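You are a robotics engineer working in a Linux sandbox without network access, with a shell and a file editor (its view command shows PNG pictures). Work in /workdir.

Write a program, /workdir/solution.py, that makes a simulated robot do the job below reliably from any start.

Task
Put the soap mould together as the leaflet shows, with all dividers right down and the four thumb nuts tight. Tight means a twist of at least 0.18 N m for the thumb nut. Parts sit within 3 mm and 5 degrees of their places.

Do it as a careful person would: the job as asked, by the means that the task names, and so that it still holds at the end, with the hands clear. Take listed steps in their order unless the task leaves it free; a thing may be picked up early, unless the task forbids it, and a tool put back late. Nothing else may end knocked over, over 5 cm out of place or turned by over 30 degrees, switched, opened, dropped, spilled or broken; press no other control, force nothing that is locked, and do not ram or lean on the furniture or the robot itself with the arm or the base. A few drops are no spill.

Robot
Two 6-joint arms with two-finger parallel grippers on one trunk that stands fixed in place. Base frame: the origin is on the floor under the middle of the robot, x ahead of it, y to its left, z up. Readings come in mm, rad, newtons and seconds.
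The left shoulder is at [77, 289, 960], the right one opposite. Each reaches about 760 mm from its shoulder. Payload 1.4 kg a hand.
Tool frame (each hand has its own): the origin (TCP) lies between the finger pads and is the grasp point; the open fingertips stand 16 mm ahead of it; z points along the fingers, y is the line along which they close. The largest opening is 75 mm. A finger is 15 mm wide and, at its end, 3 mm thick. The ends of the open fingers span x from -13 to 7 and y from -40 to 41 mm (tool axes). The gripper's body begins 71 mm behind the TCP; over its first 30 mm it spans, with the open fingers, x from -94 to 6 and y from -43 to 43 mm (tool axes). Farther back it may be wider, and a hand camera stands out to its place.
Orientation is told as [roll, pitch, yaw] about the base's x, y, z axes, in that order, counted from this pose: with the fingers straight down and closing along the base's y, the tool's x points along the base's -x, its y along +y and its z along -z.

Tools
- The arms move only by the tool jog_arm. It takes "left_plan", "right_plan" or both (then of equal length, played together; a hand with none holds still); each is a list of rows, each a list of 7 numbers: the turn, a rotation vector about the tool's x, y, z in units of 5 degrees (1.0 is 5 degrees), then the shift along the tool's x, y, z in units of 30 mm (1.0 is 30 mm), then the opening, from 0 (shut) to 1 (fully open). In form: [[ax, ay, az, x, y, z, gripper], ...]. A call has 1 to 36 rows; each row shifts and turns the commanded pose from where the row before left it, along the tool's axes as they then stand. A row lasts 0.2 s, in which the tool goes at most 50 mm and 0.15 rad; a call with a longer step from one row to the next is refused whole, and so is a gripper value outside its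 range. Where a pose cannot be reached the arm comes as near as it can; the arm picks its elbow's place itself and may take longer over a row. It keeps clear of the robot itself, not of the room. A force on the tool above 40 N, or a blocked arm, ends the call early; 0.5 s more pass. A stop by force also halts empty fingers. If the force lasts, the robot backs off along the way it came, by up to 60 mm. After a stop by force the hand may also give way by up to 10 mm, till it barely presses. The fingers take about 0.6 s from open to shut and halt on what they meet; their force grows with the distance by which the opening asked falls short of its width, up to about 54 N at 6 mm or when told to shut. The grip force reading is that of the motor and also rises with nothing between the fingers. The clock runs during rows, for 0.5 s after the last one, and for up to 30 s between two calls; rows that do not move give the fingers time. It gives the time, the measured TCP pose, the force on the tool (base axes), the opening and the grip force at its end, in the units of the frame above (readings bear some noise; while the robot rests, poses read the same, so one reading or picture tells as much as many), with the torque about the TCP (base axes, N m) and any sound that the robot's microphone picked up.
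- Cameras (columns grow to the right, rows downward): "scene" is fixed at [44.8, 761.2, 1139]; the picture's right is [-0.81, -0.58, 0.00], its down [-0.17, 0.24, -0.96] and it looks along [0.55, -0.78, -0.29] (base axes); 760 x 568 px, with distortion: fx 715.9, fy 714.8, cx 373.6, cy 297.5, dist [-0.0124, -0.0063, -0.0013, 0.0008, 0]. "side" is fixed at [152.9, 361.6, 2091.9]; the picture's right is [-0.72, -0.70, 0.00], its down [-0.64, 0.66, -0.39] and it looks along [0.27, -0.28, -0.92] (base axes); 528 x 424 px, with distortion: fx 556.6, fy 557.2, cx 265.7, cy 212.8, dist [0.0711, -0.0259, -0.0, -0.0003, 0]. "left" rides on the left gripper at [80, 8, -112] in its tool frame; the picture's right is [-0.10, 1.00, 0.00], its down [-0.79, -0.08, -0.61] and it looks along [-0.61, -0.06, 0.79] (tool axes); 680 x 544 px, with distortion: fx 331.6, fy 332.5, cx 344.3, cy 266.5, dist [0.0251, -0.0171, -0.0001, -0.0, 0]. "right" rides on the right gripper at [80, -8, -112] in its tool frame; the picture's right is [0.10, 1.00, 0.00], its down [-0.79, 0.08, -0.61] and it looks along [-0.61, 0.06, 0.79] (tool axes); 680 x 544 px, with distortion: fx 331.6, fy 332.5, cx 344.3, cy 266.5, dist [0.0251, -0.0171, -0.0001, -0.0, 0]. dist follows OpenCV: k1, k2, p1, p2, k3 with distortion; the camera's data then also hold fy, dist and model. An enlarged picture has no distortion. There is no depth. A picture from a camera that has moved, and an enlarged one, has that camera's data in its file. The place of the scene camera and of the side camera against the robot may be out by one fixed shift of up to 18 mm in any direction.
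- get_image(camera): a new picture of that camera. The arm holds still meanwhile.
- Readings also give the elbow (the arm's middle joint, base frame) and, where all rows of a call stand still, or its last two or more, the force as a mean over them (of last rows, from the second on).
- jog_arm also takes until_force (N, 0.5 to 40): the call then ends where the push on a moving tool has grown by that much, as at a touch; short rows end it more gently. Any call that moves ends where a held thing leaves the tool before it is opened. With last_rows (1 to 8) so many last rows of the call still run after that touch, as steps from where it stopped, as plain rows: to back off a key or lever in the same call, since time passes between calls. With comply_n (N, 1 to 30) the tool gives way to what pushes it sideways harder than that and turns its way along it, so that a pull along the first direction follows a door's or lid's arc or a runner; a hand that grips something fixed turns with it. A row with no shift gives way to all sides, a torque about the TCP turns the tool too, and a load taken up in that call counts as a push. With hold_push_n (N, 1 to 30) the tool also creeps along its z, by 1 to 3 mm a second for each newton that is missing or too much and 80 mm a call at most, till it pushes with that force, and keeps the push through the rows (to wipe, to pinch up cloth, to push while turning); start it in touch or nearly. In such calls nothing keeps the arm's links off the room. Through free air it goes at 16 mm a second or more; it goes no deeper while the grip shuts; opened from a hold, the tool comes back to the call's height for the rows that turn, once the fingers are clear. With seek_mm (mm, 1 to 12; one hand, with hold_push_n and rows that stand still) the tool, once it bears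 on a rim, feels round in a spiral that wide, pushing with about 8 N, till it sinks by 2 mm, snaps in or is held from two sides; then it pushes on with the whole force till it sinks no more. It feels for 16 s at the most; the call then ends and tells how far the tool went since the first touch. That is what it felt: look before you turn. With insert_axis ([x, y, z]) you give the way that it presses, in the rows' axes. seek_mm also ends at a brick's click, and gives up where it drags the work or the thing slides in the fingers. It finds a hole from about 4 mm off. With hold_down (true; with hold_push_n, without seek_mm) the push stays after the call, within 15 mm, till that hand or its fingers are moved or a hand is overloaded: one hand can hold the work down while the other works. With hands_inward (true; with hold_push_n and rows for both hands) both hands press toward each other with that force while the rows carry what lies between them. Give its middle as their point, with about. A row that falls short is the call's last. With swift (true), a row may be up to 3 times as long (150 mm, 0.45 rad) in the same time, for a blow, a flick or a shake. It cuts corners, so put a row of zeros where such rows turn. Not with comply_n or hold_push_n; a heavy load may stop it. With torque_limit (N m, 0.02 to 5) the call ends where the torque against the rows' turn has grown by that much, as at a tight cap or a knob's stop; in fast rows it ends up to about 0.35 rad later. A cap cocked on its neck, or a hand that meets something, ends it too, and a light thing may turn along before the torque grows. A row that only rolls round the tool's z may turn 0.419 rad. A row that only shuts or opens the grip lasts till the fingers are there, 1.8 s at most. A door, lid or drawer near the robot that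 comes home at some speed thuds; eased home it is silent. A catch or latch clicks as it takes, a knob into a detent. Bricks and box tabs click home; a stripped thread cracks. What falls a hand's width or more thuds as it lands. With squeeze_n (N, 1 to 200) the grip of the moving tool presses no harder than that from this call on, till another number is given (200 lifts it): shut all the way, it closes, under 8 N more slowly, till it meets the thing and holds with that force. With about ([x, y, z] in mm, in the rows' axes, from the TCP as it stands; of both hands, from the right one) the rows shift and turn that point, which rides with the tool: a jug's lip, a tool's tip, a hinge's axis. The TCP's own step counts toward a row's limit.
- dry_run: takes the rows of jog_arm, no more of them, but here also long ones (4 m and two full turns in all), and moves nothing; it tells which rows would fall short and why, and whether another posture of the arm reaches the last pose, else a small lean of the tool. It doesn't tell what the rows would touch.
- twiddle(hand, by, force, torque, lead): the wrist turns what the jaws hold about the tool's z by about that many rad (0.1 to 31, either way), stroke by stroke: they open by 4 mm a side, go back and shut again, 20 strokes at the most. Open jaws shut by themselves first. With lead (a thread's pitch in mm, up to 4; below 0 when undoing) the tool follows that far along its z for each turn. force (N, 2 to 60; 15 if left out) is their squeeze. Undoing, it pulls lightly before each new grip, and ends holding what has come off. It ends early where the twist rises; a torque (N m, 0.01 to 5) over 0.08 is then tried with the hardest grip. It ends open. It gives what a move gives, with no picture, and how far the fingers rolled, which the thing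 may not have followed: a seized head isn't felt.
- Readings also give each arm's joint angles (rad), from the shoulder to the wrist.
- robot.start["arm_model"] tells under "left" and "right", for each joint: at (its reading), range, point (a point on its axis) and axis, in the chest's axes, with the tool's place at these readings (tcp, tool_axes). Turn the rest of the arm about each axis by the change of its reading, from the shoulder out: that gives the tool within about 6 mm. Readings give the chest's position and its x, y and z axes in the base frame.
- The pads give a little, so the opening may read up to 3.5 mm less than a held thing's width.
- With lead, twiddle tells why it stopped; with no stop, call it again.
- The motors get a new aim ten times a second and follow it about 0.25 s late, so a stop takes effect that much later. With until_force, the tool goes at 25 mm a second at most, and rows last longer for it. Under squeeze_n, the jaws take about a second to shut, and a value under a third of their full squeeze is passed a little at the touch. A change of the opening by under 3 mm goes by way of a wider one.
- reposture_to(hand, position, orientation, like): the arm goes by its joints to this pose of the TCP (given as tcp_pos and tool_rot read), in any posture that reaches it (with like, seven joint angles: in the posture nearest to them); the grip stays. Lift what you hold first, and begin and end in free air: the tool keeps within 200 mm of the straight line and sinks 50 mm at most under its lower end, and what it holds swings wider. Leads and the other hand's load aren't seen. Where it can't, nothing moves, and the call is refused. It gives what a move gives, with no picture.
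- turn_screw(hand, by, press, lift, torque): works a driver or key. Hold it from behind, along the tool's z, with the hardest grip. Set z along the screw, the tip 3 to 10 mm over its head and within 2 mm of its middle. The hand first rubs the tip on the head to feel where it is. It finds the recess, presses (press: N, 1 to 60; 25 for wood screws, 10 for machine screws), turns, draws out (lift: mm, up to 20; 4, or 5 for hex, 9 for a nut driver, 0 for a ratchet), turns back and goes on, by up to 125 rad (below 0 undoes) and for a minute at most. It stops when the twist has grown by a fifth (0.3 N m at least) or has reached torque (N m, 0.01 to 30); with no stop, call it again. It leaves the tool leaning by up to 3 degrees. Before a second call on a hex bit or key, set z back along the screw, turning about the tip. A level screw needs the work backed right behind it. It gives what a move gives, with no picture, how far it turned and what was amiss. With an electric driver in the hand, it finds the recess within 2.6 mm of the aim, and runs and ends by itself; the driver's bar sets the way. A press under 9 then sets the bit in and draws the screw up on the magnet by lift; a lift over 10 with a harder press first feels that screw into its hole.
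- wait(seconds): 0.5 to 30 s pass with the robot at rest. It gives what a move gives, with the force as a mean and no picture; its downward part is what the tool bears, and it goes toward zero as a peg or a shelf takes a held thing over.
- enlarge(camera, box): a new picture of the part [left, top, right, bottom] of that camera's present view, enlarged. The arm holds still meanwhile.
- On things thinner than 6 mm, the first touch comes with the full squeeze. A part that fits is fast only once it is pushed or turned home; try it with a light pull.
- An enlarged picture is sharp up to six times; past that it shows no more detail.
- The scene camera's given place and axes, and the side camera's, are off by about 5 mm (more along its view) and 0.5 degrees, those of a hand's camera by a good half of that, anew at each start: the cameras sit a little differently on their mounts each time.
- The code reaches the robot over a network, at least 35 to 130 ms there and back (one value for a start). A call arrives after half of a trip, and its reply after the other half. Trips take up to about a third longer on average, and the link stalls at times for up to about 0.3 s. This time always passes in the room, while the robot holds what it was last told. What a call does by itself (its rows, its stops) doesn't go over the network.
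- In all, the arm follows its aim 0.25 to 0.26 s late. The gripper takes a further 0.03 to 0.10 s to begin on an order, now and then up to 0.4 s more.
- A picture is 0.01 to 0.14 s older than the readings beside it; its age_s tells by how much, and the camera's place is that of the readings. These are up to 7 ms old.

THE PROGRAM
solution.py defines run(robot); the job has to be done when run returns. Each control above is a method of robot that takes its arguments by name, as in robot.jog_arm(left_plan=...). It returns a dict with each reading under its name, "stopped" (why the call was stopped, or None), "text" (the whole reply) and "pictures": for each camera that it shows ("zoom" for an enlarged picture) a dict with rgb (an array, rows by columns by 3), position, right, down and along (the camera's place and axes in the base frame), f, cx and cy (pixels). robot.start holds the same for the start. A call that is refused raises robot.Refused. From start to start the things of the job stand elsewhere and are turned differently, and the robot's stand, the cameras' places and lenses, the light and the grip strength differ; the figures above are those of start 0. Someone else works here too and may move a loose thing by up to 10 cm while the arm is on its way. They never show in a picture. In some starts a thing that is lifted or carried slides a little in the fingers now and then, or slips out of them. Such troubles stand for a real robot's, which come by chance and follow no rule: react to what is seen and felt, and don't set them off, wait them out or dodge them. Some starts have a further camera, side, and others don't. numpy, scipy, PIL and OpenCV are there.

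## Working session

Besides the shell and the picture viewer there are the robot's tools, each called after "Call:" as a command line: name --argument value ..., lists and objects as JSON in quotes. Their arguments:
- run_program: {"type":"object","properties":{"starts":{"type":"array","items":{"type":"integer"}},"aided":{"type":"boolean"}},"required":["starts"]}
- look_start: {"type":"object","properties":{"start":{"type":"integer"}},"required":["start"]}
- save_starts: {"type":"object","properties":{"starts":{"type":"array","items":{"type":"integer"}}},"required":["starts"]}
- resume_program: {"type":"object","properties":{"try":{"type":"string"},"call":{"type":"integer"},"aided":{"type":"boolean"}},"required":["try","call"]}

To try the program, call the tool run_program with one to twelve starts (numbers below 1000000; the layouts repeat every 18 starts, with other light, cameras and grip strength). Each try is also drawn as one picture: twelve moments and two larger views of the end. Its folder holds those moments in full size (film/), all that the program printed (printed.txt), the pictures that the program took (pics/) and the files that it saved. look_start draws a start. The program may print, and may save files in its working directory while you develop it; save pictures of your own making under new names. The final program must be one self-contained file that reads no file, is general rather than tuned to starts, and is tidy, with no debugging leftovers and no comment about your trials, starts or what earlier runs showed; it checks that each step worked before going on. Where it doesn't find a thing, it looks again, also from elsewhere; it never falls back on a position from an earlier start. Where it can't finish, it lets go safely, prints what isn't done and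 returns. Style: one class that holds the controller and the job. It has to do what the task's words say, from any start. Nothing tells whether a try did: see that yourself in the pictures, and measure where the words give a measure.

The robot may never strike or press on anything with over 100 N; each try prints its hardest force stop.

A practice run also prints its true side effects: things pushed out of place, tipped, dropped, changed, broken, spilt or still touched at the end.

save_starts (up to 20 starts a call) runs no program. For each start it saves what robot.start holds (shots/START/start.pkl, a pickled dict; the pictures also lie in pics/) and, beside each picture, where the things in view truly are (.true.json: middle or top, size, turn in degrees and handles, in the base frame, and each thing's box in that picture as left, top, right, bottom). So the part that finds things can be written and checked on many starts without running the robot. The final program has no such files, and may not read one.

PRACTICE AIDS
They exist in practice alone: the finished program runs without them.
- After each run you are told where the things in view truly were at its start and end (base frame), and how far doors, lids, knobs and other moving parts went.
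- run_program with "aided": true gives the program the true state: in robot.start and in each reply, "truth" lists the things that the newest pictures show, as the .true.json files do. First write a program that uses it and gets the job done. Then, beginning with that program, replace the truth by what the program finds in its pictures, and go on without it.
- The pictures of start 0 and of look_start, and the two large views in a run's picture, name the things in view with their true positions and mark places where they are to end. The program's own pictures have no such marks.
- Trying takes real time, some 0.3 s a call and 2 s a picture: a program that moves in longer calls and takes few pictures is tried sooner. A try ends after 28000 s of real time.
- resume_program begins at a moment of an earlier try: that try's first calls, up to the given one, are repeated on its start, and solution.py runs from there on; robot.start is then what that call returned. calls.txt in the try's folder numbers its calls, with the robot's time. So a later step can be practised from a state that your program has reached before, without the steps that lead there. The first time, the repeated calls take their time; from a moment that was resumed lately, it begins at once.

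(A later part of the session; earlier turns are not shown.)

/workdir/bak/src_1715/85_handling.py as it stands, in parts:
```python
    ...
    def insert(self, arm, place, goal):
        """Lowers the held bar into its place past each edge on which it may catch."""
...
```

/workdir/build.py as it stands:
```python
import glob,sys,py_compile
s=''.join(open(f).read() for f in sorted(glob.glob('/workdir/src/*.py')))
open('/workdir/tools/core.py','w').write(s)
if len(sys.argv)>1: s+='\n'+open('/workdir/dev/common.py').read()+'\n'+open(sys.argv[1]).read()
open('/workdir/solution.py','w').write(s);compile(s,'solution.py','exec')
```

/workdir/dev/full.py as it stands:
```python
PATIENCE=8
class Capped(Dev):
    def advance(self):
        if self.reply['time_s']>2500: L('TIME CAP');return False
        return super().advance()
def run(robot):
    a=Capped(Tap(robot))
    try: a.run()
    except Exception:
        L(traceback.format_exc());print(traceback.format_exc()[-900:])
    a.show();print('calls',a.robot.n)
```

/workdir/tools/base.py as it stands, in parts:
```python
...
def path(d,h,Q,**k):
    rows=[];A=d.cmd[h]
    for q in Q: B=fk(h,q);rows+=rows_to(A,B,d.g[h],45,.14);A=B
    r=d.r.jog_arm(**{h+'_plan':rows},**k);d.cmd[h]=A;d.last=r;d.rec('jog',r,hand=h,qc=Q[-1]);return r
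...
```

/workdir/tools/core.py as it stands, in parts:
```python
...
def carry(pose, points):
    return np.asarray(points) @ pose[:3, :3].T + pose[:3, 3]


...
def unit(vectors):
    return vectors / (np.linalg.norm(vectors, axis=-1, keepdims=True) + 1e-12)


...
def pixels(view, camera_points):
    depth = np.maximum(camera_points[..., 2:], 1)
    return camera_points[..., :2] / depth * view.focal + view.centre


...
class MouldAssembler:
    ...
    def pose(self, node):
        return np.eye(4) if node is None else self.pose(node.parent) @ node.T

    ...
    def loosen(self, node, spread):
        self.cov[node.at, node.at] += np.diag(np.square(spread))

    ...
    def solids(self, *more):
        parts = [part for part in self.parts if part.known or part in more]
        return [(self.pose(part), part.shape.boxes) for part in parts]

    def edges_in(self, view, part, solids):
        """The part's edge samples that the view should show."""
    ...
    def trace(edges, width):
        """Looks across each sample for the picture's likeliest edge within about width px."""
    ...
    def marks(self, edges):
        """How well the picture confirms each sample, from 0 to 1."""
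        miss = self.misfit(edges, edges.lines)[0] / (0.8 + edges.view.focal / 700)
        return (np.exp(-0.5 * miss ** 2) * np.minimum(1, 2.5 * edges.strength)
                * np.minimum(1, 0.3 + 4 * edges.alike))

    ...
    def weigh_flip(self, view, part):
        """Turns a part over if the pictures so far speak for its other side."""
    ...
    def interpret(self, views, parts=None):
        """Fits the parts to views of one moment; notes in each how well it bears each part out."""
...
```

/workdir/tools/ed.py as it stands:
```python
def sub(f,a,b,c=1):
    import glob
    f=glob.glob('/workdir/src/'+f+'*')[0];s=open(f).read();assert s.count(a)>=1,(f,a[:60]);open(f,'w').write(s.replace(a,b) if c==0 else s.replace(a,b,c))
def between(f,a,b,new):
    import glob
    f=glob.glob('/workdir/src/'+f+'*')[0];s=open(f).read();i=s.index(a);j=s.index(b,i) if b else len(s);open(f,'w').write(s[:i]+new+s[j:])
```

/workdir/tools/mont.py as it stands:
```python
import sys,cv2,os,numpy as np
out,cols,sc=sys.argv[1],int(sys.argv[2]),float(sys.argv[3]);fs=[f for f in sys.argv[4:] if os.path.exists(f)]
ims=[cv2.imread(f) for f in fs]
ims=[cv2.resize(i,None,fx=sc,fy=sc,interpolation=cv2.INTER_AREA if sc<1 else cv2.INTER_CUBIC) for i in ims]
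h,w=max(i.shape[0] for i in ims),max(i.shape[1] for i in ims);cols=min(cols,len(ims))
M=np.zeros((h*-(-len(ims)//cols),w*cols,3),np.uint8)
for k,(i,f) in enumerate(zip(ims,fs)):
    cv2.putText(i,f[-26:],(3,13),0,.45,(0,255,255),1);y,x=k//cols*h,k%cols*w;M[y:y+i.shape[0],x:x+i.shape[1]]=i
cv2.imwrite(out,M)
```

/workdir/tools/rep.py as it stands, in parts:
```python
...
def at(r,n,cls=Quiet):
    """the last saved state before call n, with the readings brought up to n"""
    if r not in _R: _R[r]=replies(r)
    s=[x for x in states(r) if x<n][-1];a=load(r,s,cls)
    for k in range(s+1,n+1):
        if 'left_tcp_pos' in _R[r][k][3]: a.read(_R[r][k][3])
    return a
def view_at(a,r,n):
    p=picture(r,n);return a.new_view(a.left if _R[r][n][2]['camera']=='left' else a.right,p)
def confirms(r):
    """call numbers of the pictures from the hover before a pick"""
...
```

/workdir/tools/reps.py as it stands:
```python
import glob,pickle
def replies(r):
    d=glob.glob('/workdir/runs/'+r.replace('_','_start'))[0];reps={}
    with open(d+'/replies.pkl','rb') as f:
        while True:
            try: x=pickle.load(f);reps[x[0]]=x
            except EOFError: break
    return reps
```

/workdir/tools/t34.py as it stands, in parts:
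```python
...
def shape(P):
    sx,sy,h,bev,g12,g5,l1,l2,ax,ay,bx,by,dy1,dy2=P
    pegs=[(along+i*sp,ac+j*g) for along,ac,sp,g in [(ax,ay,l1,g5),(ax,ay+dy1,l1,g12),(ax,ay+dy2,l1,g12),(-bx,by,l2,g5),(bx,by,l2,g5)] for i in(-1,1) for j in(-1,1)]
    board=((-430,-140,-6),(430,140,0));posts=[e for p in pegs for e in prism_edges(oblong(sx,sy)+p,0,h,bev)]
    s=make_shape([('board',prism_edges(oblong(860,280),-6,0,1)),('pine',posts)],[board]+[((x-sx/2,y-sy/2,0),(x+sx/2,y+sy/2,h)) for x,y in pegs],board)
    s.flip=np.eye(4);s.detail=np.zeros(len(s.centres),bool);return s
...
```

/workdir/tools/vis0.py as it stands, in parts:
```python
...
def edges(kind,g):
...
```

```bash
cd /workdir && cat src/30_vision.py src/40_finding.py
```

```text
    # ------------------------------------------------------------------------ seeing

    def photograph(self, arm, points=None):
        """A picture by the hand's camera, enlarged to the given points."""
        camera = arm.camera
        middle, half = camera.frame / 2, camera.frame / 2
        if points is not None:
            spots = pixels(camera, carry(inverse(self.pose(camera)), points))
            low, high = np.clip([spots.min(0) - 22, spots.max(0) + 22], 0, camera.frame)
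            half = half * np.clip(((high - low) / camera.frame).max(), 0.25, 1)
            middle = np.clip((low + high) / 2, half, camera.frame - half)
        box = [int(round(edge)) for edge in (*(middle - half), *(middle + half))]
        picture = self.robot.enlarge(camera=arm.name, box=box)['pictures']['zoom']
        return self.new_view(arm, picture)

    def new_view(self, arm, picture):
        rgb = np.ascontiguousarray(picture['rgb'], np.uint8)
        view = Record(node=arm.camera, arm=arm, focal=picture['f'], tint=arm.tint, rgb=rgb,
                      centre=np.array([picture['cx'], picture['cy']]), chances=None, specks=None,
                      smooth=cv2.GaussianBlur(rgb.astype(np.float32), (0, 0), 0.8))
        view.blocked = np.zeros(rgb.shape[:2], np.uint8)
        for each in self.arms:
            pieces = [carry(each.T, piece) for piece in self.hand_pieces(each.width, each is not arm)]
            if each is not arm:
                ball = corners((-38, -38, -38), (38, 38, 38))
                pieces += [np.vstack([ball + a, ball + b])
                           for a, b in zip(each.links[1:4], each.links[2:5])]
            self.paint(view.blocked, view, pieces)
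        rim = 2 * int(view.focal / 90) + 1
        view.blocked = cv2.dilate(view.blocked, np.ones((rim, rim), np.uint8))
        return view

    @staticmethod
    def hand_pieces(width, whole=True):
        fingers = [(piece + width / 2 * Y) * [1, way, 1] for piece in FINGER for way in (1, -1)]
        return fingers + [PALM] + [MOTOR, CAMERA] * whole

    def paint(self, mask, view, pieces):
        """Marks where convex pieces lie in a view."""
        to_camera = inverse(self.pose(view.node))
        for piece in pieces:
            points = carry(to_camera, piece)
            if points[:, 2].min() > 10:
                cv2.fillConvexPoly(mask, cv2.convexHull(pixels(view, points).astype(np.int32)), 1)

    def in_sight(self, view, points, solids):
        """The indices of the points that the view shows, and all points' pixels."""
        camera = self.pose(view.node)
        local = carry(inverse(camera), points)
        spots = pixels(view, local)
        limit = np.array(view.blocked.shape[::-1]) - 5
        shown = np.flatnonzero((local[:, 2] > 20) & np.all((spots > 4) & (spots < limit), 1))
        shown = shown[view.blocked[spots[shown, 1].astype(int), spots[shown, 0].astype(int)] == 0]
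        if len(shown):
            shown = shown[~hidden(points[shown], camera[:3, 3], solids)]
        return shown, spots

    def solids(self, *more):
        parts = [part for part in self.parts if part.known or part in more]
        return [(self.pose(part), part.shape.boxes) for part in parts]

    def edges_in(self, view, part, solids):
        """The part's edge samples that the view should show."""
        shape, pose, camera = part.shape, self.pose(part), self.pose(view.node)
        points, outward, outline, crease = contour(shape, carry(inverse(pose), camera[:3, 3]))
        index = np.flatnonzero(outline | crease)
        index = index[self.in_sight(view, carry(pose, points[index]), solids)[0]]
        if len(index) < 4:
            return None
        to_camera = inverse(camera) @ pose
        spots, ahead, outside = (pixels(view, carry(to_camera, points[index] + 0.1 * offset))
                                 for offset in (0, shape.along[index], outward[index]))
        tangents = unit(ahead - spots)
        normals = tangents[:, ::-1] * [1, -1]
        normals *= np.where(((outside - spots) * normals).sum(1) < 0, -1, 1)[:, None]
        bold = (outline | shape.mark)[index]
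        underside = np.minimum(shape.first @ pose[2, :3], shape.second @ pose[2, :3])[index] < -0.7
        return Record(view=view, part=part, index=index, points=points[index], spots=spots, tangents=tangents,
                      normals=normals, colours=shape.colours[index], bold=bold,
                      trust=np.where(bold & ~underside, 1, 0.3), detail=shape.detail[index])

    def misfit(self, edges, lines):
        """How far (px) the samples lie from the given lines, and its slope against a twist."""
        camera = self.pose(edges.view.node)
        world = carry(self.pose(edges.part), edges.points)
        local = carry(inverse(camera), world)
        slope = np.c_[edges.normals, -(edges.normals * local[:, :2]).sum(1) / local[:, 2]]
        slope = slope * (edges.view.focal / local[:, 2:]) @ camera[:3, :3].T
        miss = lines - (pixels(edges.view, local) * edges.normals).sum(1)
        return miss, np.c_[slope, np.cross(world - PIVOT, slope)]

    def doubt(self, edges):
        """How far (px) the filter expects the samples to be off."""
        rows = self.misfit(edges, 0)[1] @ (self.twist(edges.part) - self.twist(edges.view.node))
        return np.sqrt(np.percentile((rows @ self.cov * rows).sum(1), 75))

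    @staticmethod
    def trace(edges, width):
        """Looks across each sample for the picture's likeliest edge within about width px."""
        span = int(2.3 * width) + 4
        across = np.arange(-span, span + 1)[None, :, None] * edges.normals[:, None]
        profile = sum(sample(edges.view.smooth, (edges.spots + way * edges.tangents)[:, None] + across)
                      for way in (-1.5, 0, 1.5)) / 3
        slope = (profile[:, 2:] - profile[:, :-2]) / 2
        steepness = np.sqrt(slope.mean(2) ** 2 + 6 * slope.var(2))
        strength = steepness[:, 1:-1] * 130 / (profile[:, 2:-2].mean(2) + 40)
        alike = likeness(colour_features(profile) - edges.view.tint, edges.colours[:, None], 2)
        inside, outside = alike[:, :-4], alike[:, 4:]
        before, here, after = steepness[:, :-2], steepness[:, 1:-1], steepness[:, 2:]
        offsets = np.arange(-span + 2, span - 1)
        merit = np.sqrt(np.minimum(strength, 25)) * np.exp(-0.5 * (offsets / width) ** 2)
        merit *= (0.1 + inside * (1 - 0.7 * outside * edges.bold[:, None]))
        merit *= (here >= before) & (here > after) & (strength > 1.3)
        best = np.arange(len(merit)), merit.argmax(1)
        curve = np.minimum(before[best] - 2 * here[best] + after[best], -1e-6)
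        edges.offsets = offsets[best[1]] + np.clip(0.5 * (before[best] - after[best]) / curve, -1, 1)
        edges.lines = (edges.spots * edges.normals).sum(1) + edges.offsets
        edges.strength = np.minimum(1, strength[best] / 7) * (merit[best] > 0)
        edges.alike = inside[best]
        edges.weights = edges.strength * edges.trust * np.minimum(1, 0.25 + 2 * edges.alike)
        edges.width = width

    def evidence(self, edges):
        """The normal equations of the samples for a twist, each edge being off a little as a whole."""
        miss, slope = self.misfit(edges, edges.lines)
        scale, rows = 0.55 * edges.width, np.c_[slope, miss]
        weights = edges.weights / (1 + (miss / scale) ** 2) ** 2 / (TUNE.sample * scale) ** 2
        segments = edges.part.shape.segments[edges.index]
        blur = np.hypot(TUNE.px, TUNE.mm * np.linalg.norm(slope[:, :3], axis=1))
        shared = blur[:, None] * np.c_[segments[:, None] == np.unique(segments), TUNE.dilate * edges.bold]
        mixed = shared.T * weights @ rows
        return rows.T * weights @ rows - mixed.T @ np.linalg.solve(
            shared.T * weights @ shared + np.eye(len(mixed)), mixed)

    def fit(self, views, parts, narrowing=0.6):
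        """Refines the whole estimate by the parts' edges in the views; returns those edges."""
        start, total = self.snapshot(), np.zeros(len(self.cov))
        pairs = [(view, part, None) for view in views for part in parts]
        while True:
            solids, found = self.solids(*parts), []
            for view, part, width in pairs:
                edges = self.edges_in(view, part, solids)
                if edges is not None:
                    width = width or np.clip(2 * self.doubt(edges) + TUNE.extra * view.focal / 300, 2.5, 24)
                    self.trace(edges, width)
                    edges.chain = self.twist(part) - self.twist(view.node)
                    found.append(edges)
            for _ in range(2):
                information, pull = np.zeros_like(self.cov), np.zeros(len(total))
                for edges in found:
                    evidence = self.evidence(edges)
                    information += edges.chain.T @ evidence[:6, :6] @ edges.chain
                    pull += edges.chain.T @ evidence[:6, 6]
                spread = np.linalg.solve(np.eye(len(total)) + self.cov @ information, self.cov)
                total = spread @ (pull + information @ total)
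                self.restore(start, total)
            if all(edges.width <= TUNE.final for edges in found):
                break
            pairs = [(edges.view, edges.part, max(TUNE.final, narrowing * edges.width)) for edges in found]
        self.cov = (spread + spread.T) / 2
        return found

    def marks(self, edges):
        """How well the picture confirms each sample, from 0 to 1."""
        miss = self.misfit(edges, edges.lines)[0] / (0.8 + edges.view.focal / 700)
        return (np.exp(-0.5 * miss ** 2) * np.minimum(1, 2.5 * edges.strength)
                * np.minimum(1, 0.3 + 4 * edges.alike))

    def agreement(self, found, part):
        """The share of the part's edges that the pictures confirm, and their number of samples."""
        found = [edges for edges in found if edges.part is part]
        count = sum(edges.trust.sum() for edges in found)
        return float(sum(edges.trust @ self.marks(edges) for edges in found) / max(count, 1)), int(count)

    def weigh_flip(self, view, part):
        """Turns a part over if the pictures so far speak for its other side."""
        pose = part.T
        for part.T, sign in ((pose @ part.shape.flip, -1), (pose, 1)):
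            edges = self.edges_in(view, part, self.solids())
            if edges is not None:
                self.trace(edges, 1.5)
                part.evidence += sign * (edges.trust * (self.marks(edges) - 0.45))[edges.detail].sum()
        if part.evidence < 0:
            self.attach(part, part.parent, part.shape.flip)
            part.evidence = -part.evidence
            self.note('flipped', part, part.evidence)

    def note_tint(self, view):
        """Takes the board's colour in the view as the reference for all other colours."""
        if self.board.known:
            grid = carry(self.pose(self.board), np.mgrid[-420:421:12, -130:131:12, 0:1].reshape(3, -1).T)
        else:
            grid = np.mgrid[-80:61:8, -300:301:8, 0:1].reshape(3, -1).T - PLATE * Z
            grid = grid + self.pose(self.base)[:3, 3]
        shown, spots = self.in_sight(view, grid, self.solids())
        if len(shown) > 40:
            features = colour_features(sample(view.smooth, spots[None, shown]))[0]
            features = features[np.all(abs(features - view.tint) < (0.7, 0.15, 0.15), 1)]
            if len(features) > 0.4 * len(shown):
                view.tint = view.arm.tint = np.median(features, 0)
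                view.chances = None

    def keep(self, view):
        """Gives a view its own place in the filter, so that it can be searched later."""
        view.node = self.new_node('view', view.node, frame(), np.zeros(6))
        self.attach(view.node, self.ground)
        return view

    def drop_views(self):
        kept = [node for node in self.nodes if node.name != 'view']
        self.nodes, self.cov = kept, self.cov[:kept[-1].at.stop, :kept[-1].at.stop]

    # ------------------------------------------------------------------------ finding

    def floor(self, points, below=None):
        """The height of the table, the board or the base under each point."""
        points = np.atleast_2d(points)
        heights = np.full(len(points), TABLE)
        for part in (self.board, self.base):
            if part is below:
                break
            if part.known:
                pose = self.pose(part)
                local = (points[:, :2] - pose[:2, 3]) @ pose[:2, :2]
                heights[np.all(abs(local) < part.shape.size[:2] / 2, 1)] = pose[2, 3]
        return heights

    @staticmethod
    def chance(view, colour):
        """Each pixel's chance of showing a class of colour."""
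        if view.chances is None:
            features = colour_features(view.smooth) - view.tint.astype(np.float32)
            alike = np.stack([likeness(features, k) ** 1.5 for k in range(CLASSES.index('steel'))])
            view.chances = (255 * alike / (alike.sum(0) + 0.01)).astype(np.uint8)
        return view.chances[CLASSES.index(colour)] / np.float32(255)

    def plan_of(self, views, images, height):
        """The mean of the views' images on a level plane, seen from above, without known parts."""
        total, seen = np.zeros((2, *PLAN_CELLS), np.float32)
        for view, image in zip(views, images):
            blocked = view.blocked.copy()
            self.paint(blocked, view, [carry(self.pose(part), part.shape.corners)
                                       for part in self.kit
                                       if part.known and (self.base.known or part.parent is not self.base)])
            to_camera = inverse(self.pose(view.node))
            plane = np.c_[CELL * to_camera[:3, 1], CELL * to_camera[:3, 0],
                          carry(to_camera, [*PLAN_CORNER, height])]
            lens = np.array([[view.focal, 0, view.centre[0]], [0, view.focal, view.centre[1]], Z])
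            free = (blocked == 0).astype(np.float32)
            warped = cv2.warpPerspective(np.dstack([image * free, free]), lens @ plane, PLAN_CELLS[::-1],
                                         flags=cv2.INTER_LINEAR | cv2.WARP_INVERSE_MAP)
            x, y = np.ogrid[:PLAN_CELLS[0], :PLAN_CELLS[1]]
            depth = plane[2, 0] * y + plane[2, 1] * x + plane[2, 2]
            weight = (depth > 30) * np.minimum(1, (300 / np.maximum(depth, 1)) ** 2)
            total += warped[..., 0] * weight
            seen += warped[..., 1] * weight
        return total / (seen + 0.05)

    def guess_base(self, view):
        """Where a view most likely shows a pale sheet in a frame of pine."""
        features = colour_features(view.smooth) - view.tint.astype(np.float32)
        warmth = np.clip((features[..., 1] - features[..., 2] - 0.25) / 0.2, 0, 1)
        pine, pale = (self.plan_of([view], [tone * np.clip((features[..., 0] - least) / 0.4, 0, 1)],
                                   BOARD + PLATE) for tone, least in ((warmth, -0.6), (1 - warmth, 0)))

        def rate(angle):
            sheet, plate, around = (footprint(*size, angle, 76)
                                    for size in ((218, 107), (280, 200), (320, 240)))
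            border = correlate(pine - pale, plate - sheet) - correlate(pine, around - plate)
            return np.minimum(border, 1.5 * correlate(pale - pine, sheet))

        _, x, y, angle = peaks(rate, np.radians(np.arange(0, 180, 5)), 1, (1, 1))[0]
        angle = heading(self.pose(self.base)) + wrapped(angle - heading(self.pose(self.base)), np.pi)
        return frame((x, y, BOARD + PLATE), turn(Z, angle))

    def find_base(self, view):
        """Anchors a view on the base, however far the wrist is off; tells whether that worked."""
        base, arm, before, tint, trials = self.base, view.arm, self.snapshot(), view.tint, []
        mould = [base] + [part for part in self.kit if part.parent is base]
        for tilt in itertools.product((0,) if arm.anchored else (0, -0.06, 0.06), repeat=2):
            guess = np.zeros(len(self.cov))
            guess[arm.at][3:5] = tilt
            self.restore(before, guess)
            view.tint, known = tint, base.known
            pose = self.guess_base(view)
            if not known:
                self.put(base, self.ground, pose, [2, 2, 0.3, 0.001, 0.001, 0.02])
            self.impose(base, view.node, inverse(self.pose(view.node)) @ pose, [7, 7, 30, 0.2, 0.2, 0.05])
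            base.known = True
            self.note_tint(view)
            share, count = self.agreement(self.fit([view], mould, 0.8), base)
            trials.append((share * min(1, count / (150 if len(mould) == 1 else 60)), self.snapshot(), view.tint))
            base.known = known
            if trials[-1][0] > 0.85:
                break
        share, after, found_tint = max(trials, key=lambda trial: trial[0])
        found = share > 0.72
        self.restore(after if found else before)
        view.tint = arm.tint = found_tint if found else tint
        base.known |= found
        return found

    def find_board(self, views):
        """Finds the board by its rim; that also tells the arms' errors far from the base."""
        grey, pale = (self.plan_of(views, [self.chance(view, name) for view in views],
                                   BOARD) for name in ('board', 'table'))

        def rate(angle):
            inner, board, around = (footprint(860 + rim, 280 + rim, angle, 196) for rim in (-50, 0, 50))
            return correlate(grey - pale, board - inner) + correlate(pale - grey, around - board)

        _, x, y, angle = peaks(rate, np.radians(np.arange(-98, -81, 1.0)), 1, (1, 1))[0]
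        before = self.snapshot()
        self.put(self.board, self.ground, frame((x, y, BOARD), turn(Z, angle)),
                 [6, 4, 0.3, 0.001, 0.001, 0.01])
        found = self.fit(views, [self.board, self.base])
        self.board.known = self.agreement(found, self.board)[0] > 0.5
        if not self.board.known:
            self.restore(before)

    def unexplained(self, view, colour):
        """Each pixel's chance of showing something of this colour other than the base."""
        if colour == 'black':  # shade is as dark as a nut, so go by the contrast with what is around
            if view.specks is None:
                features = colour_features(view.smooth) - view.tint.astype(np.float32)
                size = int(view.focal / 6)
                depth = cv2.morphologyEx(features[..., 0].copy(), cv2.MORPH_BLACKHAT, np.ones((size, size)))
                warmth = features[..., 1] - features[..., 2]
                view.specks = np.clip((depth - 0.3) / 0.3, 0, 1) * np.clip((0.55 - warmth) / 0.15, 0, 1)
            return view.specks
        covered = np.zeros_like(view.blocked)
        if colour in ('pine', 'white'):
            self.paint(covered, view, [carry(self.pose(self.base), self.base.shape.corners)])
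        return self.chance(view, colour) * (1 - np.float32(0.6) * covered)

    def guesses(self, kind, views):
        """Likely places of parts of a kind, best first, each with the poses that it may stand for."""
        shape, found = SHAPES[kind], []
        images = [self.unexplained(view, shape.colour) for view in views]
        cells = PLAN_CORNER + CELL * np.moveaxis(np.indices(PLAN_CELLS), 0, -1)
        board = self.pose(self.board)
        right, back = np.moveaxis((cells - board[:2, 3]) @ board[:2, :2], -1, 0)
        on_table = (right < WALL - 15) & (-160 < back) & (back < np.where(abs(right) < 225, 160, 290))
        for lying in (0, 1) if kind != 'nut' else (0,):
            length, width, height = shape.size[[0, 1 + lying, 2 - lying]]
            low, high = (self.plan_of(views, images, BOARD - 3 + share * height)
                         for share in (0.4, 0.85))
            solid = np.sqrt(low * high)

            def rate(angle):
                body, near, around = (footprint(length + rim, width + more * rim, angle, int(length / 2 / CELL) + 22)
                                      for rim, more in ((-2, 0.5), (6, 3), (24, 1.5)))
                return on_table * (correlate(solid, body) - correlate(solid, np.maximum(around - near, 0)))

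            angles = np.radians(np.arange(0, 180, 2.5 if kind != 'nut' else 180))
            for score, x, y, angle in peaks(rate, angles, 4, (length, width + 24)):
                found.append((score - 0.1 * lying, resting(kind, x, y, self.floor([x, y])[0], angle, lying)))
        return sorted(found, key=lambda guess: -guess[0])

    def merit(self, found, part):
        """How well the pictures bear a part out, by its edges and by its colour within and around."""
        inside, outside = [], []
        for edges in found:
            if edges.part is part:
                image = self.unexplained(edges.view, part.shape.colour)
                own = edges.bold & (edges.colours == CLASSES.index(part.shape.colour))
                mask = np.zeros_like(edges.view.blocked)
                self.paint(mask, edges.view, [carry(self.pose(part), part.shape.corners)])
                spots = edges.spots[own] + 4 * edges.normals[own]
                if own.any():
                    beyond = sample(mask, spots[None])[0] == 0
                    outside += list(sample(image, spots[None])[0][beyond])
                    inside += list(sample(image, (edges.spots - 2.5 * edges.normals)[None, own])[0])
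        share, count = self.agreement(found, part)
        return (share + np.mean(inside) - np.mean(outside or [0])) / 2 if count > 15 and inside else 0

    def restart(self, part, pose):
        """Lets a part's estimate begin anew from a rough pose."""
        spread = [3, 3, 3, 0.15, 0.15, 0.001] if part.name == 'nut' else [5, 3, 3, 0.12, 0.03, 0.025]
        self.put(part, self.ground, pose, spread)

    def trial(self, part, views, pose):
        """Fits the part from this pose without keeping anything; gives the merit and the pose."""
        before, parent = self.snapshot(), part.parent
        self.restart(part, pose)
        solids = self.solids(part)
        shown = [(self.edges_in(view, part, solids), view) for view in views]
        shown = [(len(edges.spots) * np.ptp(edges.spots, axis=0).max(), view)
                 for edges, view in shown if edges is not None]
        found = self.fit([view for _, view in sorted(shown, key=lambda pair: -pair[0])[:3]], [part])
        merit, fitted, part.parent = self.merit(found, part), part.T, parent
        self.restore(before)
        return Record(merit=merit, pose=self.pose(self.ground) @ fitted)

    def find_part(self, part, views, thorough):
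        """Searches the views for a part whose place isn't known."""
        trials = []
        for score, poses in self.guesses(part.name, views)[:4]:
            if score > 0.12 and all(trial.merit < 0.72 for trial in trials):
                trials += [self.trial(part, views, pose) for pose in poses[:2]]
                if thorough and all(trial.merit < 0.75 for trial in trials):
                    trials += [self.trial(part, views, pose) for pose in poses[2:]]
                self.note('trials', part, score, poses[0][:2, 3], np.array([trial.merit for trial in trials[-len(poses):]]))
        best = max(trials, key=lambda trial: trial.merit, default=None)
        if best and best.merit > 0.48:
            self.restart(part, best.pose)
            part.known, part.evidence = True, 0
            part.doubted = part.name == 'nut' and best.merit < 0.75 and not thorough
            self.note('found', part, round(best.merit, 2))
            for view in views:
                self.fit([view], [part])
                self.weigh_flip(view, part)
```

```bash
cd /workdir && d=$(ls -d runs/022_start45*) && ls $d | grep -E '^o0(0[2-9]|1[0-3])' | tr '\n' ' '; grep -E '^ +side' $d/log.txt | head; python3 tools/ctx.py 022_45 82 110 | grep -E 'look|seen|plan|SETB|found' | cut -c1-150
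```

```text
o0024_l.jpg o0025_r.jpg o0027_l.jpg o0028_r.jpg o0030_l.jpg o0031_r.jpg o0033_l.jpg o0034_r.jpg o0036_l.jpg o0037_r.jpg o0040_r.jpg o0048_l.jpg o0048_r.jpg o0051_l.jpg o0051_r.jpg o0058_r.jpg o0061_r.jpg o0070_l.jpg o0070_r.jpg o0075_l.jpg o0075_r.jpg o0082_r.jpg o0088_l.jpg o0091_l.jpg o0100_l.jpg o0100_r.jpg o0103_l.jpg o0103_r.jpg o0110_l.jpg o0113_l.jpg o0123_l.jpg o0123_r.jpg o0130_l.jpg o0130_r.jpg o0137_l.jpg    side True [312.1 291.  760.1] [-0.2  0.1 96.5] 38.4 
   side True [596.6 387.4 765.4] [179.5  -0.3 158.1] 53.4 
   side True [307.7 365.  759.4] [-166.5    0.5   86.6] 15.6 
   side True [599.6 390.2 765.3] [179.4  -0.3 158. ] 53.4 
   side True [470.1  50.7 781.7] [-0.8 -0.1 90.4] 7.2 DONE
   side True [348.   50.4 782.8] [  0.2  -0.1 -89.8] 53.4 DONE
      82 look right ba 0.96/174
      82 seen [[-0.6, -0.6, 0.6], [-0.6, -1.2, 0.3]] [-0.65 -0.87 0.45 -0. -0. 0. ]
      82 plan side left True 0.3 0.0 [ 0. -0. -7.] 0.20
      88 look left si 0.54/145
      88 SETBACK the side lies otherwise than it seemed to
      89 plan side left True 0.3 0.0 [ 0. -0. -7.] 0.20
      91 look left
      100 look left si 0.72/50 ba 0.95/192
      100 look right si 0.81/92 ba 0.97/184
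      100 seen [[2.2, 3.5, 73.0], [2.3, 3.0, 81.1]] [ 1.95 0.74 2.31 -0. -0. 0. ]
      103 look left si 0.77/54 ba 0.94/181
      103 look right si 0.80/84 ba 0.97/183
      103 seen [[-2.4, -0.8, 51.2], [-2.2, -1.0, 61.6]] [ 1.8 0.75 2.4 -0. 0. 0. ]
      110 look left ba 0.93/171 en 0.72/96
      110 seen [[2.8, -1.0, 0.4], [2.8, -1.4, -0.9]] [ 2.89 -0.97 -0.24 -0.01 -0.01 -0. ]
      110 plan side left True 0.6 0.0 [ 0. -0. -7.] -0.41
```

```bash
cd /workdir && d=$(ls -d runs/022_start45*) && python3 tools/mont.py v/m.jpg 3 0.75 $d/o0033_l.jpg $d/o0088_l.jpg $d/o0091_l.jpg $d/o0100_l.jpg $d/o0103_r.jpg $d/o0110_l.jpg; grep -E 'flipped|found side|trials side' $d/log.txt | head -20 | cut -c1-150
```

```text
12 15.2 trials side 0.7371114 [312.5 287.5] [0.87 0.82]
12 15.2 found side 0.87
12 15.2 trials side 0.5041548 [600.  387.5] [0.75 0.83]
12 15.2 found side 0.83
37 77.8 trials side 0.31786248 [317.5 370. ] [0.51 0.54]
37 77.8 trials side 0.22756512 [317.5 142.5] [0.13 0.13]
37 77.8 trials side 0.19685858 [480.  75.] [0.29 0.34]
37 77.8 trials side 0.17691964 [320.   17.5] [0.24 0.18]
37 77.8 found side 0.54
```

View /workdir/v/m.jpg

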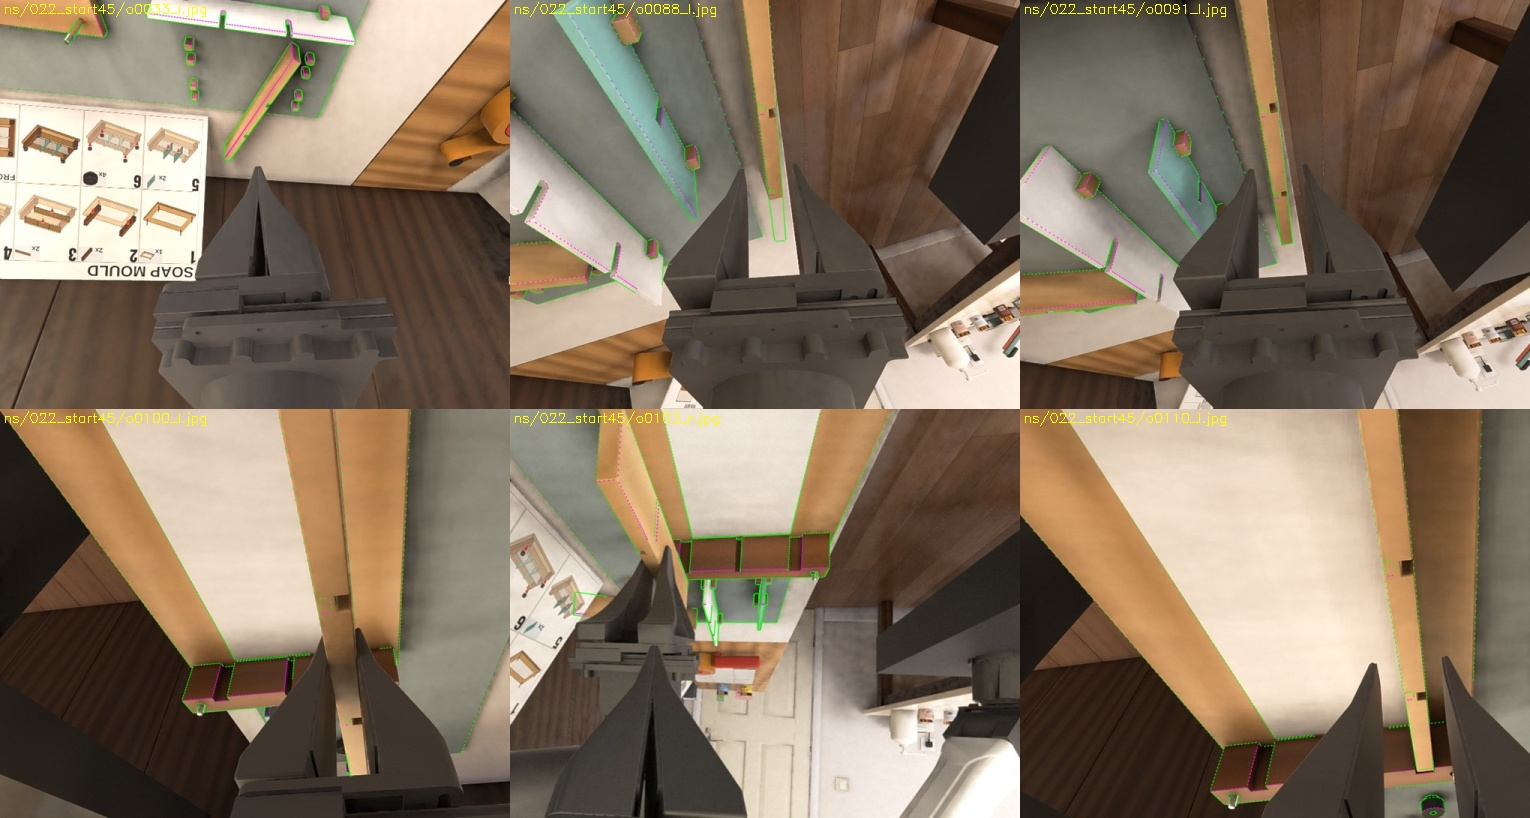

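```bash
cd /workdir && python3 build.py dev/full.py && cat > tools/t45.py <<'EOF'
import sys;sys.path.insert(0,'/workdir/tools')
from rep import *
import rep
for r in sys.argv[1:]:
    out=[]
    for n,kind in confirms(r):
        if kind=='nut': continue
        a=at(r,n);v=view_at(a,r,n)
        cands=[p for p in a.kit if p.name==kind and p.known and not p.done]
        p=min(cands,key=lambda p:np.linalg.norm(a.pose(p)[:3,3]-v.arm.T[:3,3]))
        before=p.evidence;p.evidence=99
        a.loosen(p,[0.7,0.7,0.2,0.01,0.003,0.01]);a.interpret([v]);share=v.seen[p][0]
        p.evidence=1000;a.weigh_flip(v,p);e=p.evidence-1000
        out.append('%s@%d %.0f/%.1f(%.2f)'%(kind[:2],n,before,e,share))
    print(r,' '.join(out),flush=True)
EOF
(python3 tools/t45.py 022_36 022_39 022_40 022_43 022_44 022_45 > v/a.txt 2>&1 &  python3 tools/t45.py 022_46 022_47 022_48 022_49 022_50 022_51 > v/b.txt 2>&1; wait); cat v/a.txt v/b.txt
```

```text
022_36 en@28 212/19.2(0.96) en@55 163/8.0(0.81) en@71 163/16.4(0.92) si@94 75/20.7(0.92) si@122 73/17.4(0.95) si@144 73/-0.9(0.94) si@171 80/20.4(0.93) si@201 87/20.8(0.94) si@228 70/20.7(0.94)
022_39 en@28 209/10.2(0.96) en@57 166/13.3(0.82) si@86 42/-5.2(0.92) si@116 43/-8.7(0.97) si@130 43/15.0(0.99) lo@163 80/-0.2(0.96) sh@187 66/-5.0(0.79) sh@218 66/5.9(0.96) sh@247 66/-0.0(0.93)
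022_40 en@28 137/17.3(0.98) en@54 120/4.7(0.95) si@91 95/-9.1(0.94) si@121 90/13.6(0.93) lo@159 112/-5.7(0.88) sh@183 48/-0.4(0.97) sh@209 51/-0.1(0.98)
022_43 en@28 185/19.8(0.97) en@53 78/8.3(0.93) si@136 100/-1.7(0.74) si@139 100/-9.1(0.61) si@142 100/-5.2(0.69) si@175 94/19.0(0.94) lo@206 120/-1.4(0.89) sh@234 51/-1.0(0.92) sh@258 52/5.5(0.86)
022_44 en@28 158/1.9(0.96) en@51 123/8.0(0.92) en@63 123/21.5(0.94) si@86 76/-7.9(0.94) si@113 46/6.0(0.91) lo@142 93/-0.8(0.87) sh@167 55/5.1(0.97) sh@189 53/4.5(0.88)
022_45 en@40 215/23.4(0.96) en@61 135/14.3(0.91) si@88 16/-7.9(0.54) si@91 16/-8.4(0.87) si@113 53/9.2(0.84) lo@141 101/-1.4(0.91) sh@165 49/-0.1(0.98)
022_46 en@28 171/19.6(0.98) en@52 77/-0.5(0.85) si@82 78/-7.9(0.93) si@106 76/15.2(0.95) lo@135 88/-4.3(0.84) sh@164 44/-1.1(0.93) sh@191 45/5.1(0.97)
022_47 en@51 119/5.3(0.96) en@79 160/11.3(0.79) si@105 56/5.6(0.99) si@138 43/11.5(0.93) lo@169 104/-0.0(0.96) sh@191 54/-3.2(0.78) sh@214 62/-0.2(0.96)
022_48 en@28 125/32.6(0.93) en@53 44/28.6(0.96) si@75 100/-3.4(0.88) si@97 46/6.8(0.91) lo@126 106/-8.1(0.86) sh@150 43/-4.0(0.78) sh@174 49/-1.6(0.92)
022_49 en@28 144/0.7(0.95) en@53 126/12.7(0.75) si@83 83/9.4(0.85) si@111 77/16.4(0.98) si@138 77/13.2(0.94) lo@169 34/6.9(0.65) lo@199 40/2.6(0.97) sh@222 52/-0.1(0.84) sh@298 46/4.1(0.90)
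022_50 en@28 204/18.0(0.97) en@93 104/8.5(0.85) en@109 104/21.2(0.93) si@131 71/-6.4(0.94) si@155 70/14.6(0.97) lo@180 77/-2.3(0.83) sh@202 47/0.9(0.85) sh@232 41/1.3(0.96)
022_51 en@28 96/26.6(0.91) en@49 147/14.8(0.91)
```

```bash
cd /workdir && python3 tools/mont.py v/m.jpg 3 0.75 runs/022_start40*/o0091_l.jpg runs/022_start44*/o0086_l.jpg runs/022_start39*/o0116_l.jpg runs/022_start46*/o0082_l.jpg runs/022_start40*/o0159_l.jpg runs/022_start47*/o0191_r.jpg
```

```text
(no output)
```

View /workdir/v/m.jpg

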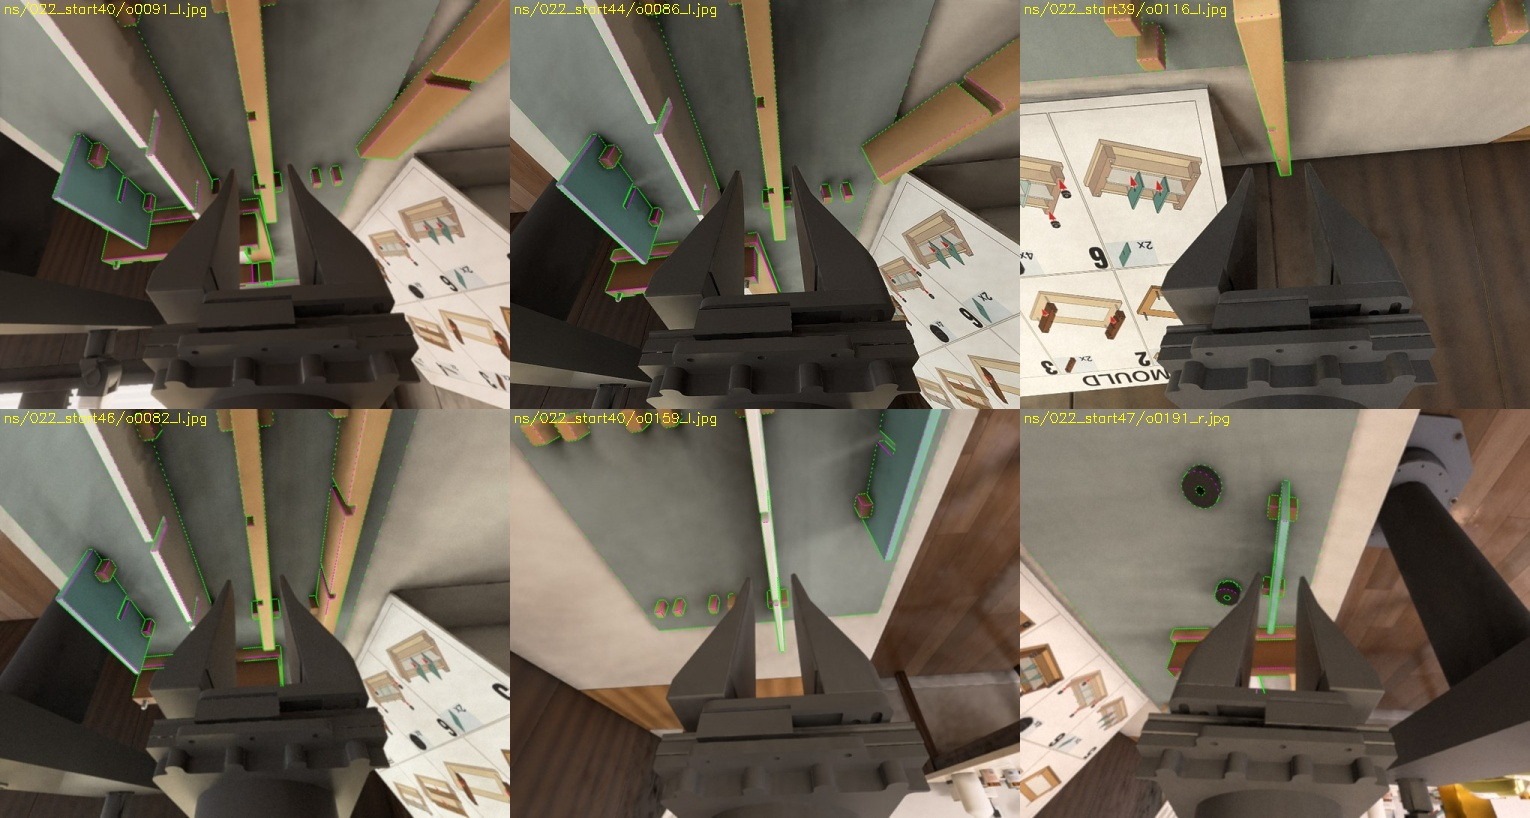

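```bash
cd /workdir/tools && python3 - <<'EOF'
from ed import *
sub('30',"""                      trust=np.where(bold & ~underside, 1, 0.3), detail=shape.detail[index])""",
"""                      trust=np.where(bold & ~underside, 1, 0.3),
                      detail=shape.detail[index] * np.minimum(1, 7 * np.linalg.norm(ahead - spots, axis=1)) ** 2)""")
sub('30',"""                part.evidence += sign * (edges.trust * (self.marks(edges) - 0.45))[edges.detail].sum()""",
"""                part.evidence += sign * (edges.trust * edges.detail) @ (self.marks(edges) - 0.45)""")
EOF
cd .. && python3 build.py dev/full.py && (python3 tools/t45.py 022_36 022_39 022_40 022_43 022_44 022_45 > v/a.txt 2>&1 &  python3 tools/t45.py 022_46 022_47 022_48 022_49 022_50 022_51 > v/b.txt 2>&1; wait); cat v/a.txt v/b.txt | sed 's/@[0-9]* [0-9]*\//:/g'
```

```text
022_36 en:14.3(0.96) en:3.6(0.81) en:12.8(0.92) si:6.0(0.92) si:11.2(0.95) si:-0.3(0.94) si:15.4(0.93) si:15.6(0.94) si:15.5(0.94)
022_39 en:10.5(0.96) en:7.5(0.82) si:-4.5(0.92) si:-8.7(0.97) si:6.9(0.99) lo:1.5(0.96) sh:-2.6(0.79) sh:3.4(0.96) sh:-0.7(0.93)
022_40 en:15.6(0.98) en:1.5(0.95) si:-7.8(0.94) si:12.4(0.93) lo:-2.3(0.88) sh:-0.4(0.97) sh:-0.2(0.98)
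022_43 en:15.3(0.97) en:7.1(0.93) si:-1.3(0.74) si:-8.6(0.61) si:-4.6(0.69) si:13.3(0.94) lo:-0.6(0.89) sh:-0.4(0.92) sh:4.8(0.86)
022_44 en:5.3(0.96) en:3.6(0.92) en:13.3(0.94) si:-2.8(0.94) si:5.2(0.91) lo:-0.3(0.87) sh:1.9(0.97) sh:3.0(0.88)
022_45 en:15.1(0.96) en:7.4(0.91) si:-4.0(0.54) si:-4.8(0.87) si:8.1(0.84) lo:0.5(0.91) sh:-0.9(0.98)
022_46 en:14.1(0.98) en:-1.3(0.85) si:-2.6(0.93) si:5.6(0.95) lo:-0.9(0.84) sh:-1.2(0.93) sh:1.7(0.97)
022_47 en:11.3(0.96) en:5.2(0.79) si:3.4(0.99) si:11.5(0.93) lo:1.3(0.96) sh:-1.6(0.78) sh:-0.4(0.96)
022_48 en:18.8(0.93) en:22.6(0.96) si:-2.7(0.88) si:6.0(0.91) lo:-3.8(0.86) sh:-1.2(0.78) sh:-0.6(0.92)
022_49 en:4.7(0.95) en:5.9(0.75) si:8.6(0.85) si:10.2(0.98) si:8.1(0.94) lo:4.9(0.65) lo:2.7(0.97) sh:-0.4(0.84) sh:1.5(0.90)
022_50 en:14.6(0.97) en:6.5(0.85) en:14.9(0.93) si:-2.2(0.94) si:9.0(0.97) lo:-0.4(0.83) sh:-0.1(0.85) sh:0.4(0.96)
022_51 en:18.6(0.91) en:10.6(0.91)
```

```bash
cd /workdir && cat > tools/t46.py <<'EOF'
import sys;sys.path.insert(0,'/workdir/tools')
from rep import *
r,n=sys.argv[1],int(sys.argv[2])
a=at(r,n);v=view_at(a,r,n)
p=min([p for p in a.kit if p.name=='side'],key=lambda p:np.linalg.norm(a.pose(p)[:3,3]-v.arm.T[:3,3]))
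p.evidence=99;a.interpret([v]);pose=p.T;ims=[]
for p.T in (pose,pose@p.shape.flip):
    e=a.edges_in(v,p,a.solids());a.trace(e,1.5);m=a.marks(e);k=e.detail>0
    print(np.c_[e.points,e.trust,e.detail,m,e.strength,e.alike][k].round(1)[::2][:24])
EOF
python3 tools/t46.py 022_40 91
```

```text
[[-37.6  -6.  -19.5   0.3   0.5   1.    1.    0.5]
 [ 40.6   2.8  19.8   1.    1.    1.    1.    0.8]
 [ 34.1   6.   14.6   1.    1.    0.7   1.    0.3]
 [-40.6   2.8  19.9   0.3   1.    1.    1.    0.3]]
[[-37.6  -6.  -19.6   1.    0.4   1.    1.    0.9]
 [ 40.6   2.8 -19.8   1.    1.    0.    0.    0.7]
 [ 41.    6.  -11.7   1.    1.    1.    1.    0.8]
 [ 41.    6.   -5.8   1.    1.    1.    1.    0.9]
 [ 41.    6.    0.    1.    1.    1.    1.    0.9]
 [ 41.    6.    5.8   1.    1.    1.    1.    0.9]
 [ 41.    6.   11.7   1.    1.    1.    1.    0.9]
 [ 34.4   2.8 -19.9   0.3   1.    0.    0.    0.5]
 [-34.    6.  -14.6   1.    0.9   1.    1.    0.3]
 [-34.    6.   -8.8   1.    0.9   1.    1.    0.3]
 [-34.    6.   -2.9   1.    0.8   1.    1.    0.4]
 [-34.    6.    2.9   1.    0.8   1.    1.    0.4]
 [-34.    6.    8.8   1.    0.8   1.    1.    0.4]
 [-34.    6.   14.6   1.    0.7   1.    1.    0.4]]
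```

```bash
cd /workdir/tools && python3 - <<'EOF'
from ed import *
sub('30',"""        spots, ahead, outside = (pixels(view, carry(to_camera, points[index] + 0.1 * offset))
                                 for offset in (0, shape.along[index], outward[index]))
        tangents = unit(ahead - spots)
        normals = tangents[:, ::-1] * [1, -1]
""","""        spots, ahead, outside, further = (pixels(view, carry(to_camera, points[index] + 0.1 * offset))
                                          for offset in (0, shape.along[index], outward[index], X))
        tangents = unit(ahead - spots)
        normals = tangents[:, ::-1] * [1, -1]
        crosswise = abs(((ahead - spots)[:, ::-1] * [1, -1] * unit(further - spots)).sum(1)) / 0.1  # px a mm
""")
sub('30',"""                      trust=np.where(bold & ~underside, 1, 0.3),
                      detail=shape.detail[index] * np.minimum(1, 7 * np.linalg.norm(ahead - spots, axis=1)) ** 2)""",
"""                      trust=np.where(bold & ~underside, 1, 0.3),
                      detail=shape.detail[index] * np.clip(2.5 * crosswise - 0.5, 0, 1))""")
EOF
cd .. && python3 build.py dev/full.py && (python3 tools/t45.py 022_36 022_39 022_40 022_43 022_44 022_45 > v/a.txt 2>&1 &  python3 tools/t45.py 022_46 022_47 022_48 022_49 022_50 022_51 > v/b.txt 2>&1; wait); cat v/a.txt v/b.txt | sed 's/@[0-9]* [0-9]*\//:/g'
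```

```text
022_36 en:3.9(0.96) en:3.0(0.81) en:4.6(0.92) si:11.7(0.92) si:5.4(0.95) si:2.0(0.94) si:17.3(0.93) si:18.1(0.94) si:17.2(0.94)
022_39 en:5.3(0.96) en:4.4(0.82) si:2.5(0.92) si:2.0(0.97) si:2.6(0.99) lo:0.0(0.96) sh:0.0(0.79) sh:0.0(0.96) sh:0.0(0.93)
022_40 en:4.3(0.98) en:6.1(0.95) si:2.6(0.94) si:12.8(0.93) lo:0.0(0.88) sh:0.0(0.97) sh:0.0(0.98)
022_43 en:4.1(0.97) en:6.1(0.93) si:2.1(0.74) si:1.0(0.61) si:1.6(0.69) si:12.6(0.94) lo:0.0(0.89) sh:0.0(0.92) sh:-0.0(0.86)
022_44 en:5.1(0.96) en:2.0(0.92) en:4.0(0.94) si:2.5(0.94) si:2.4(0.91) lo:0.0(0.87) sh:0.0(0.97) sh:0.0(0.88)
022_45 en:4.1(0.96) en:3.7(0.91) si:-0.0(0.54) si:-0.9(0.87) si:2.3(0.84) lo:0.0(0.91) sh:0.0(0.98)
022_46 en:4.1(0.98) en:2.2(0.85) si:2.6(0.93) si:2.5(0.95) lo:0.0(0.84) sh:0.0(0.93) sh:0.0(0.97)
022_47 en:4.4(0.96) en:2.7(0.79) si:2.6(0.99) si:10.7(0.93) lo:0.0(0.96) sh:0.0(0.78) sh:0.0(0.96)
022_48 en:15.1(0.93) en:4.3(0.96) si:2.4(0.88) si:1.9(0.91) lo:0.0(0.86) sh:0.0(0.78) sh:0.0(0.92)
022_49 en:5.2(0.95) en:3.1(0.75) si:3.6(0.85) si:3.7(0.98) si:2.4(0.94) lo:-0.0(0.65) lo:0.0(0.97) sh:0.0(0.84) sh:0.0(0.90)
022_50 en:4.2(0.97) en:3.2(0.85) en:4.1(0.93) si:2.7(0.94) si:2.5(0.97) lo:0.0(0.83) sh:0.0(0.85) sh:0.0(0.96)
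022_51 en:9.0(0.91) en:3.5(0.91)
```

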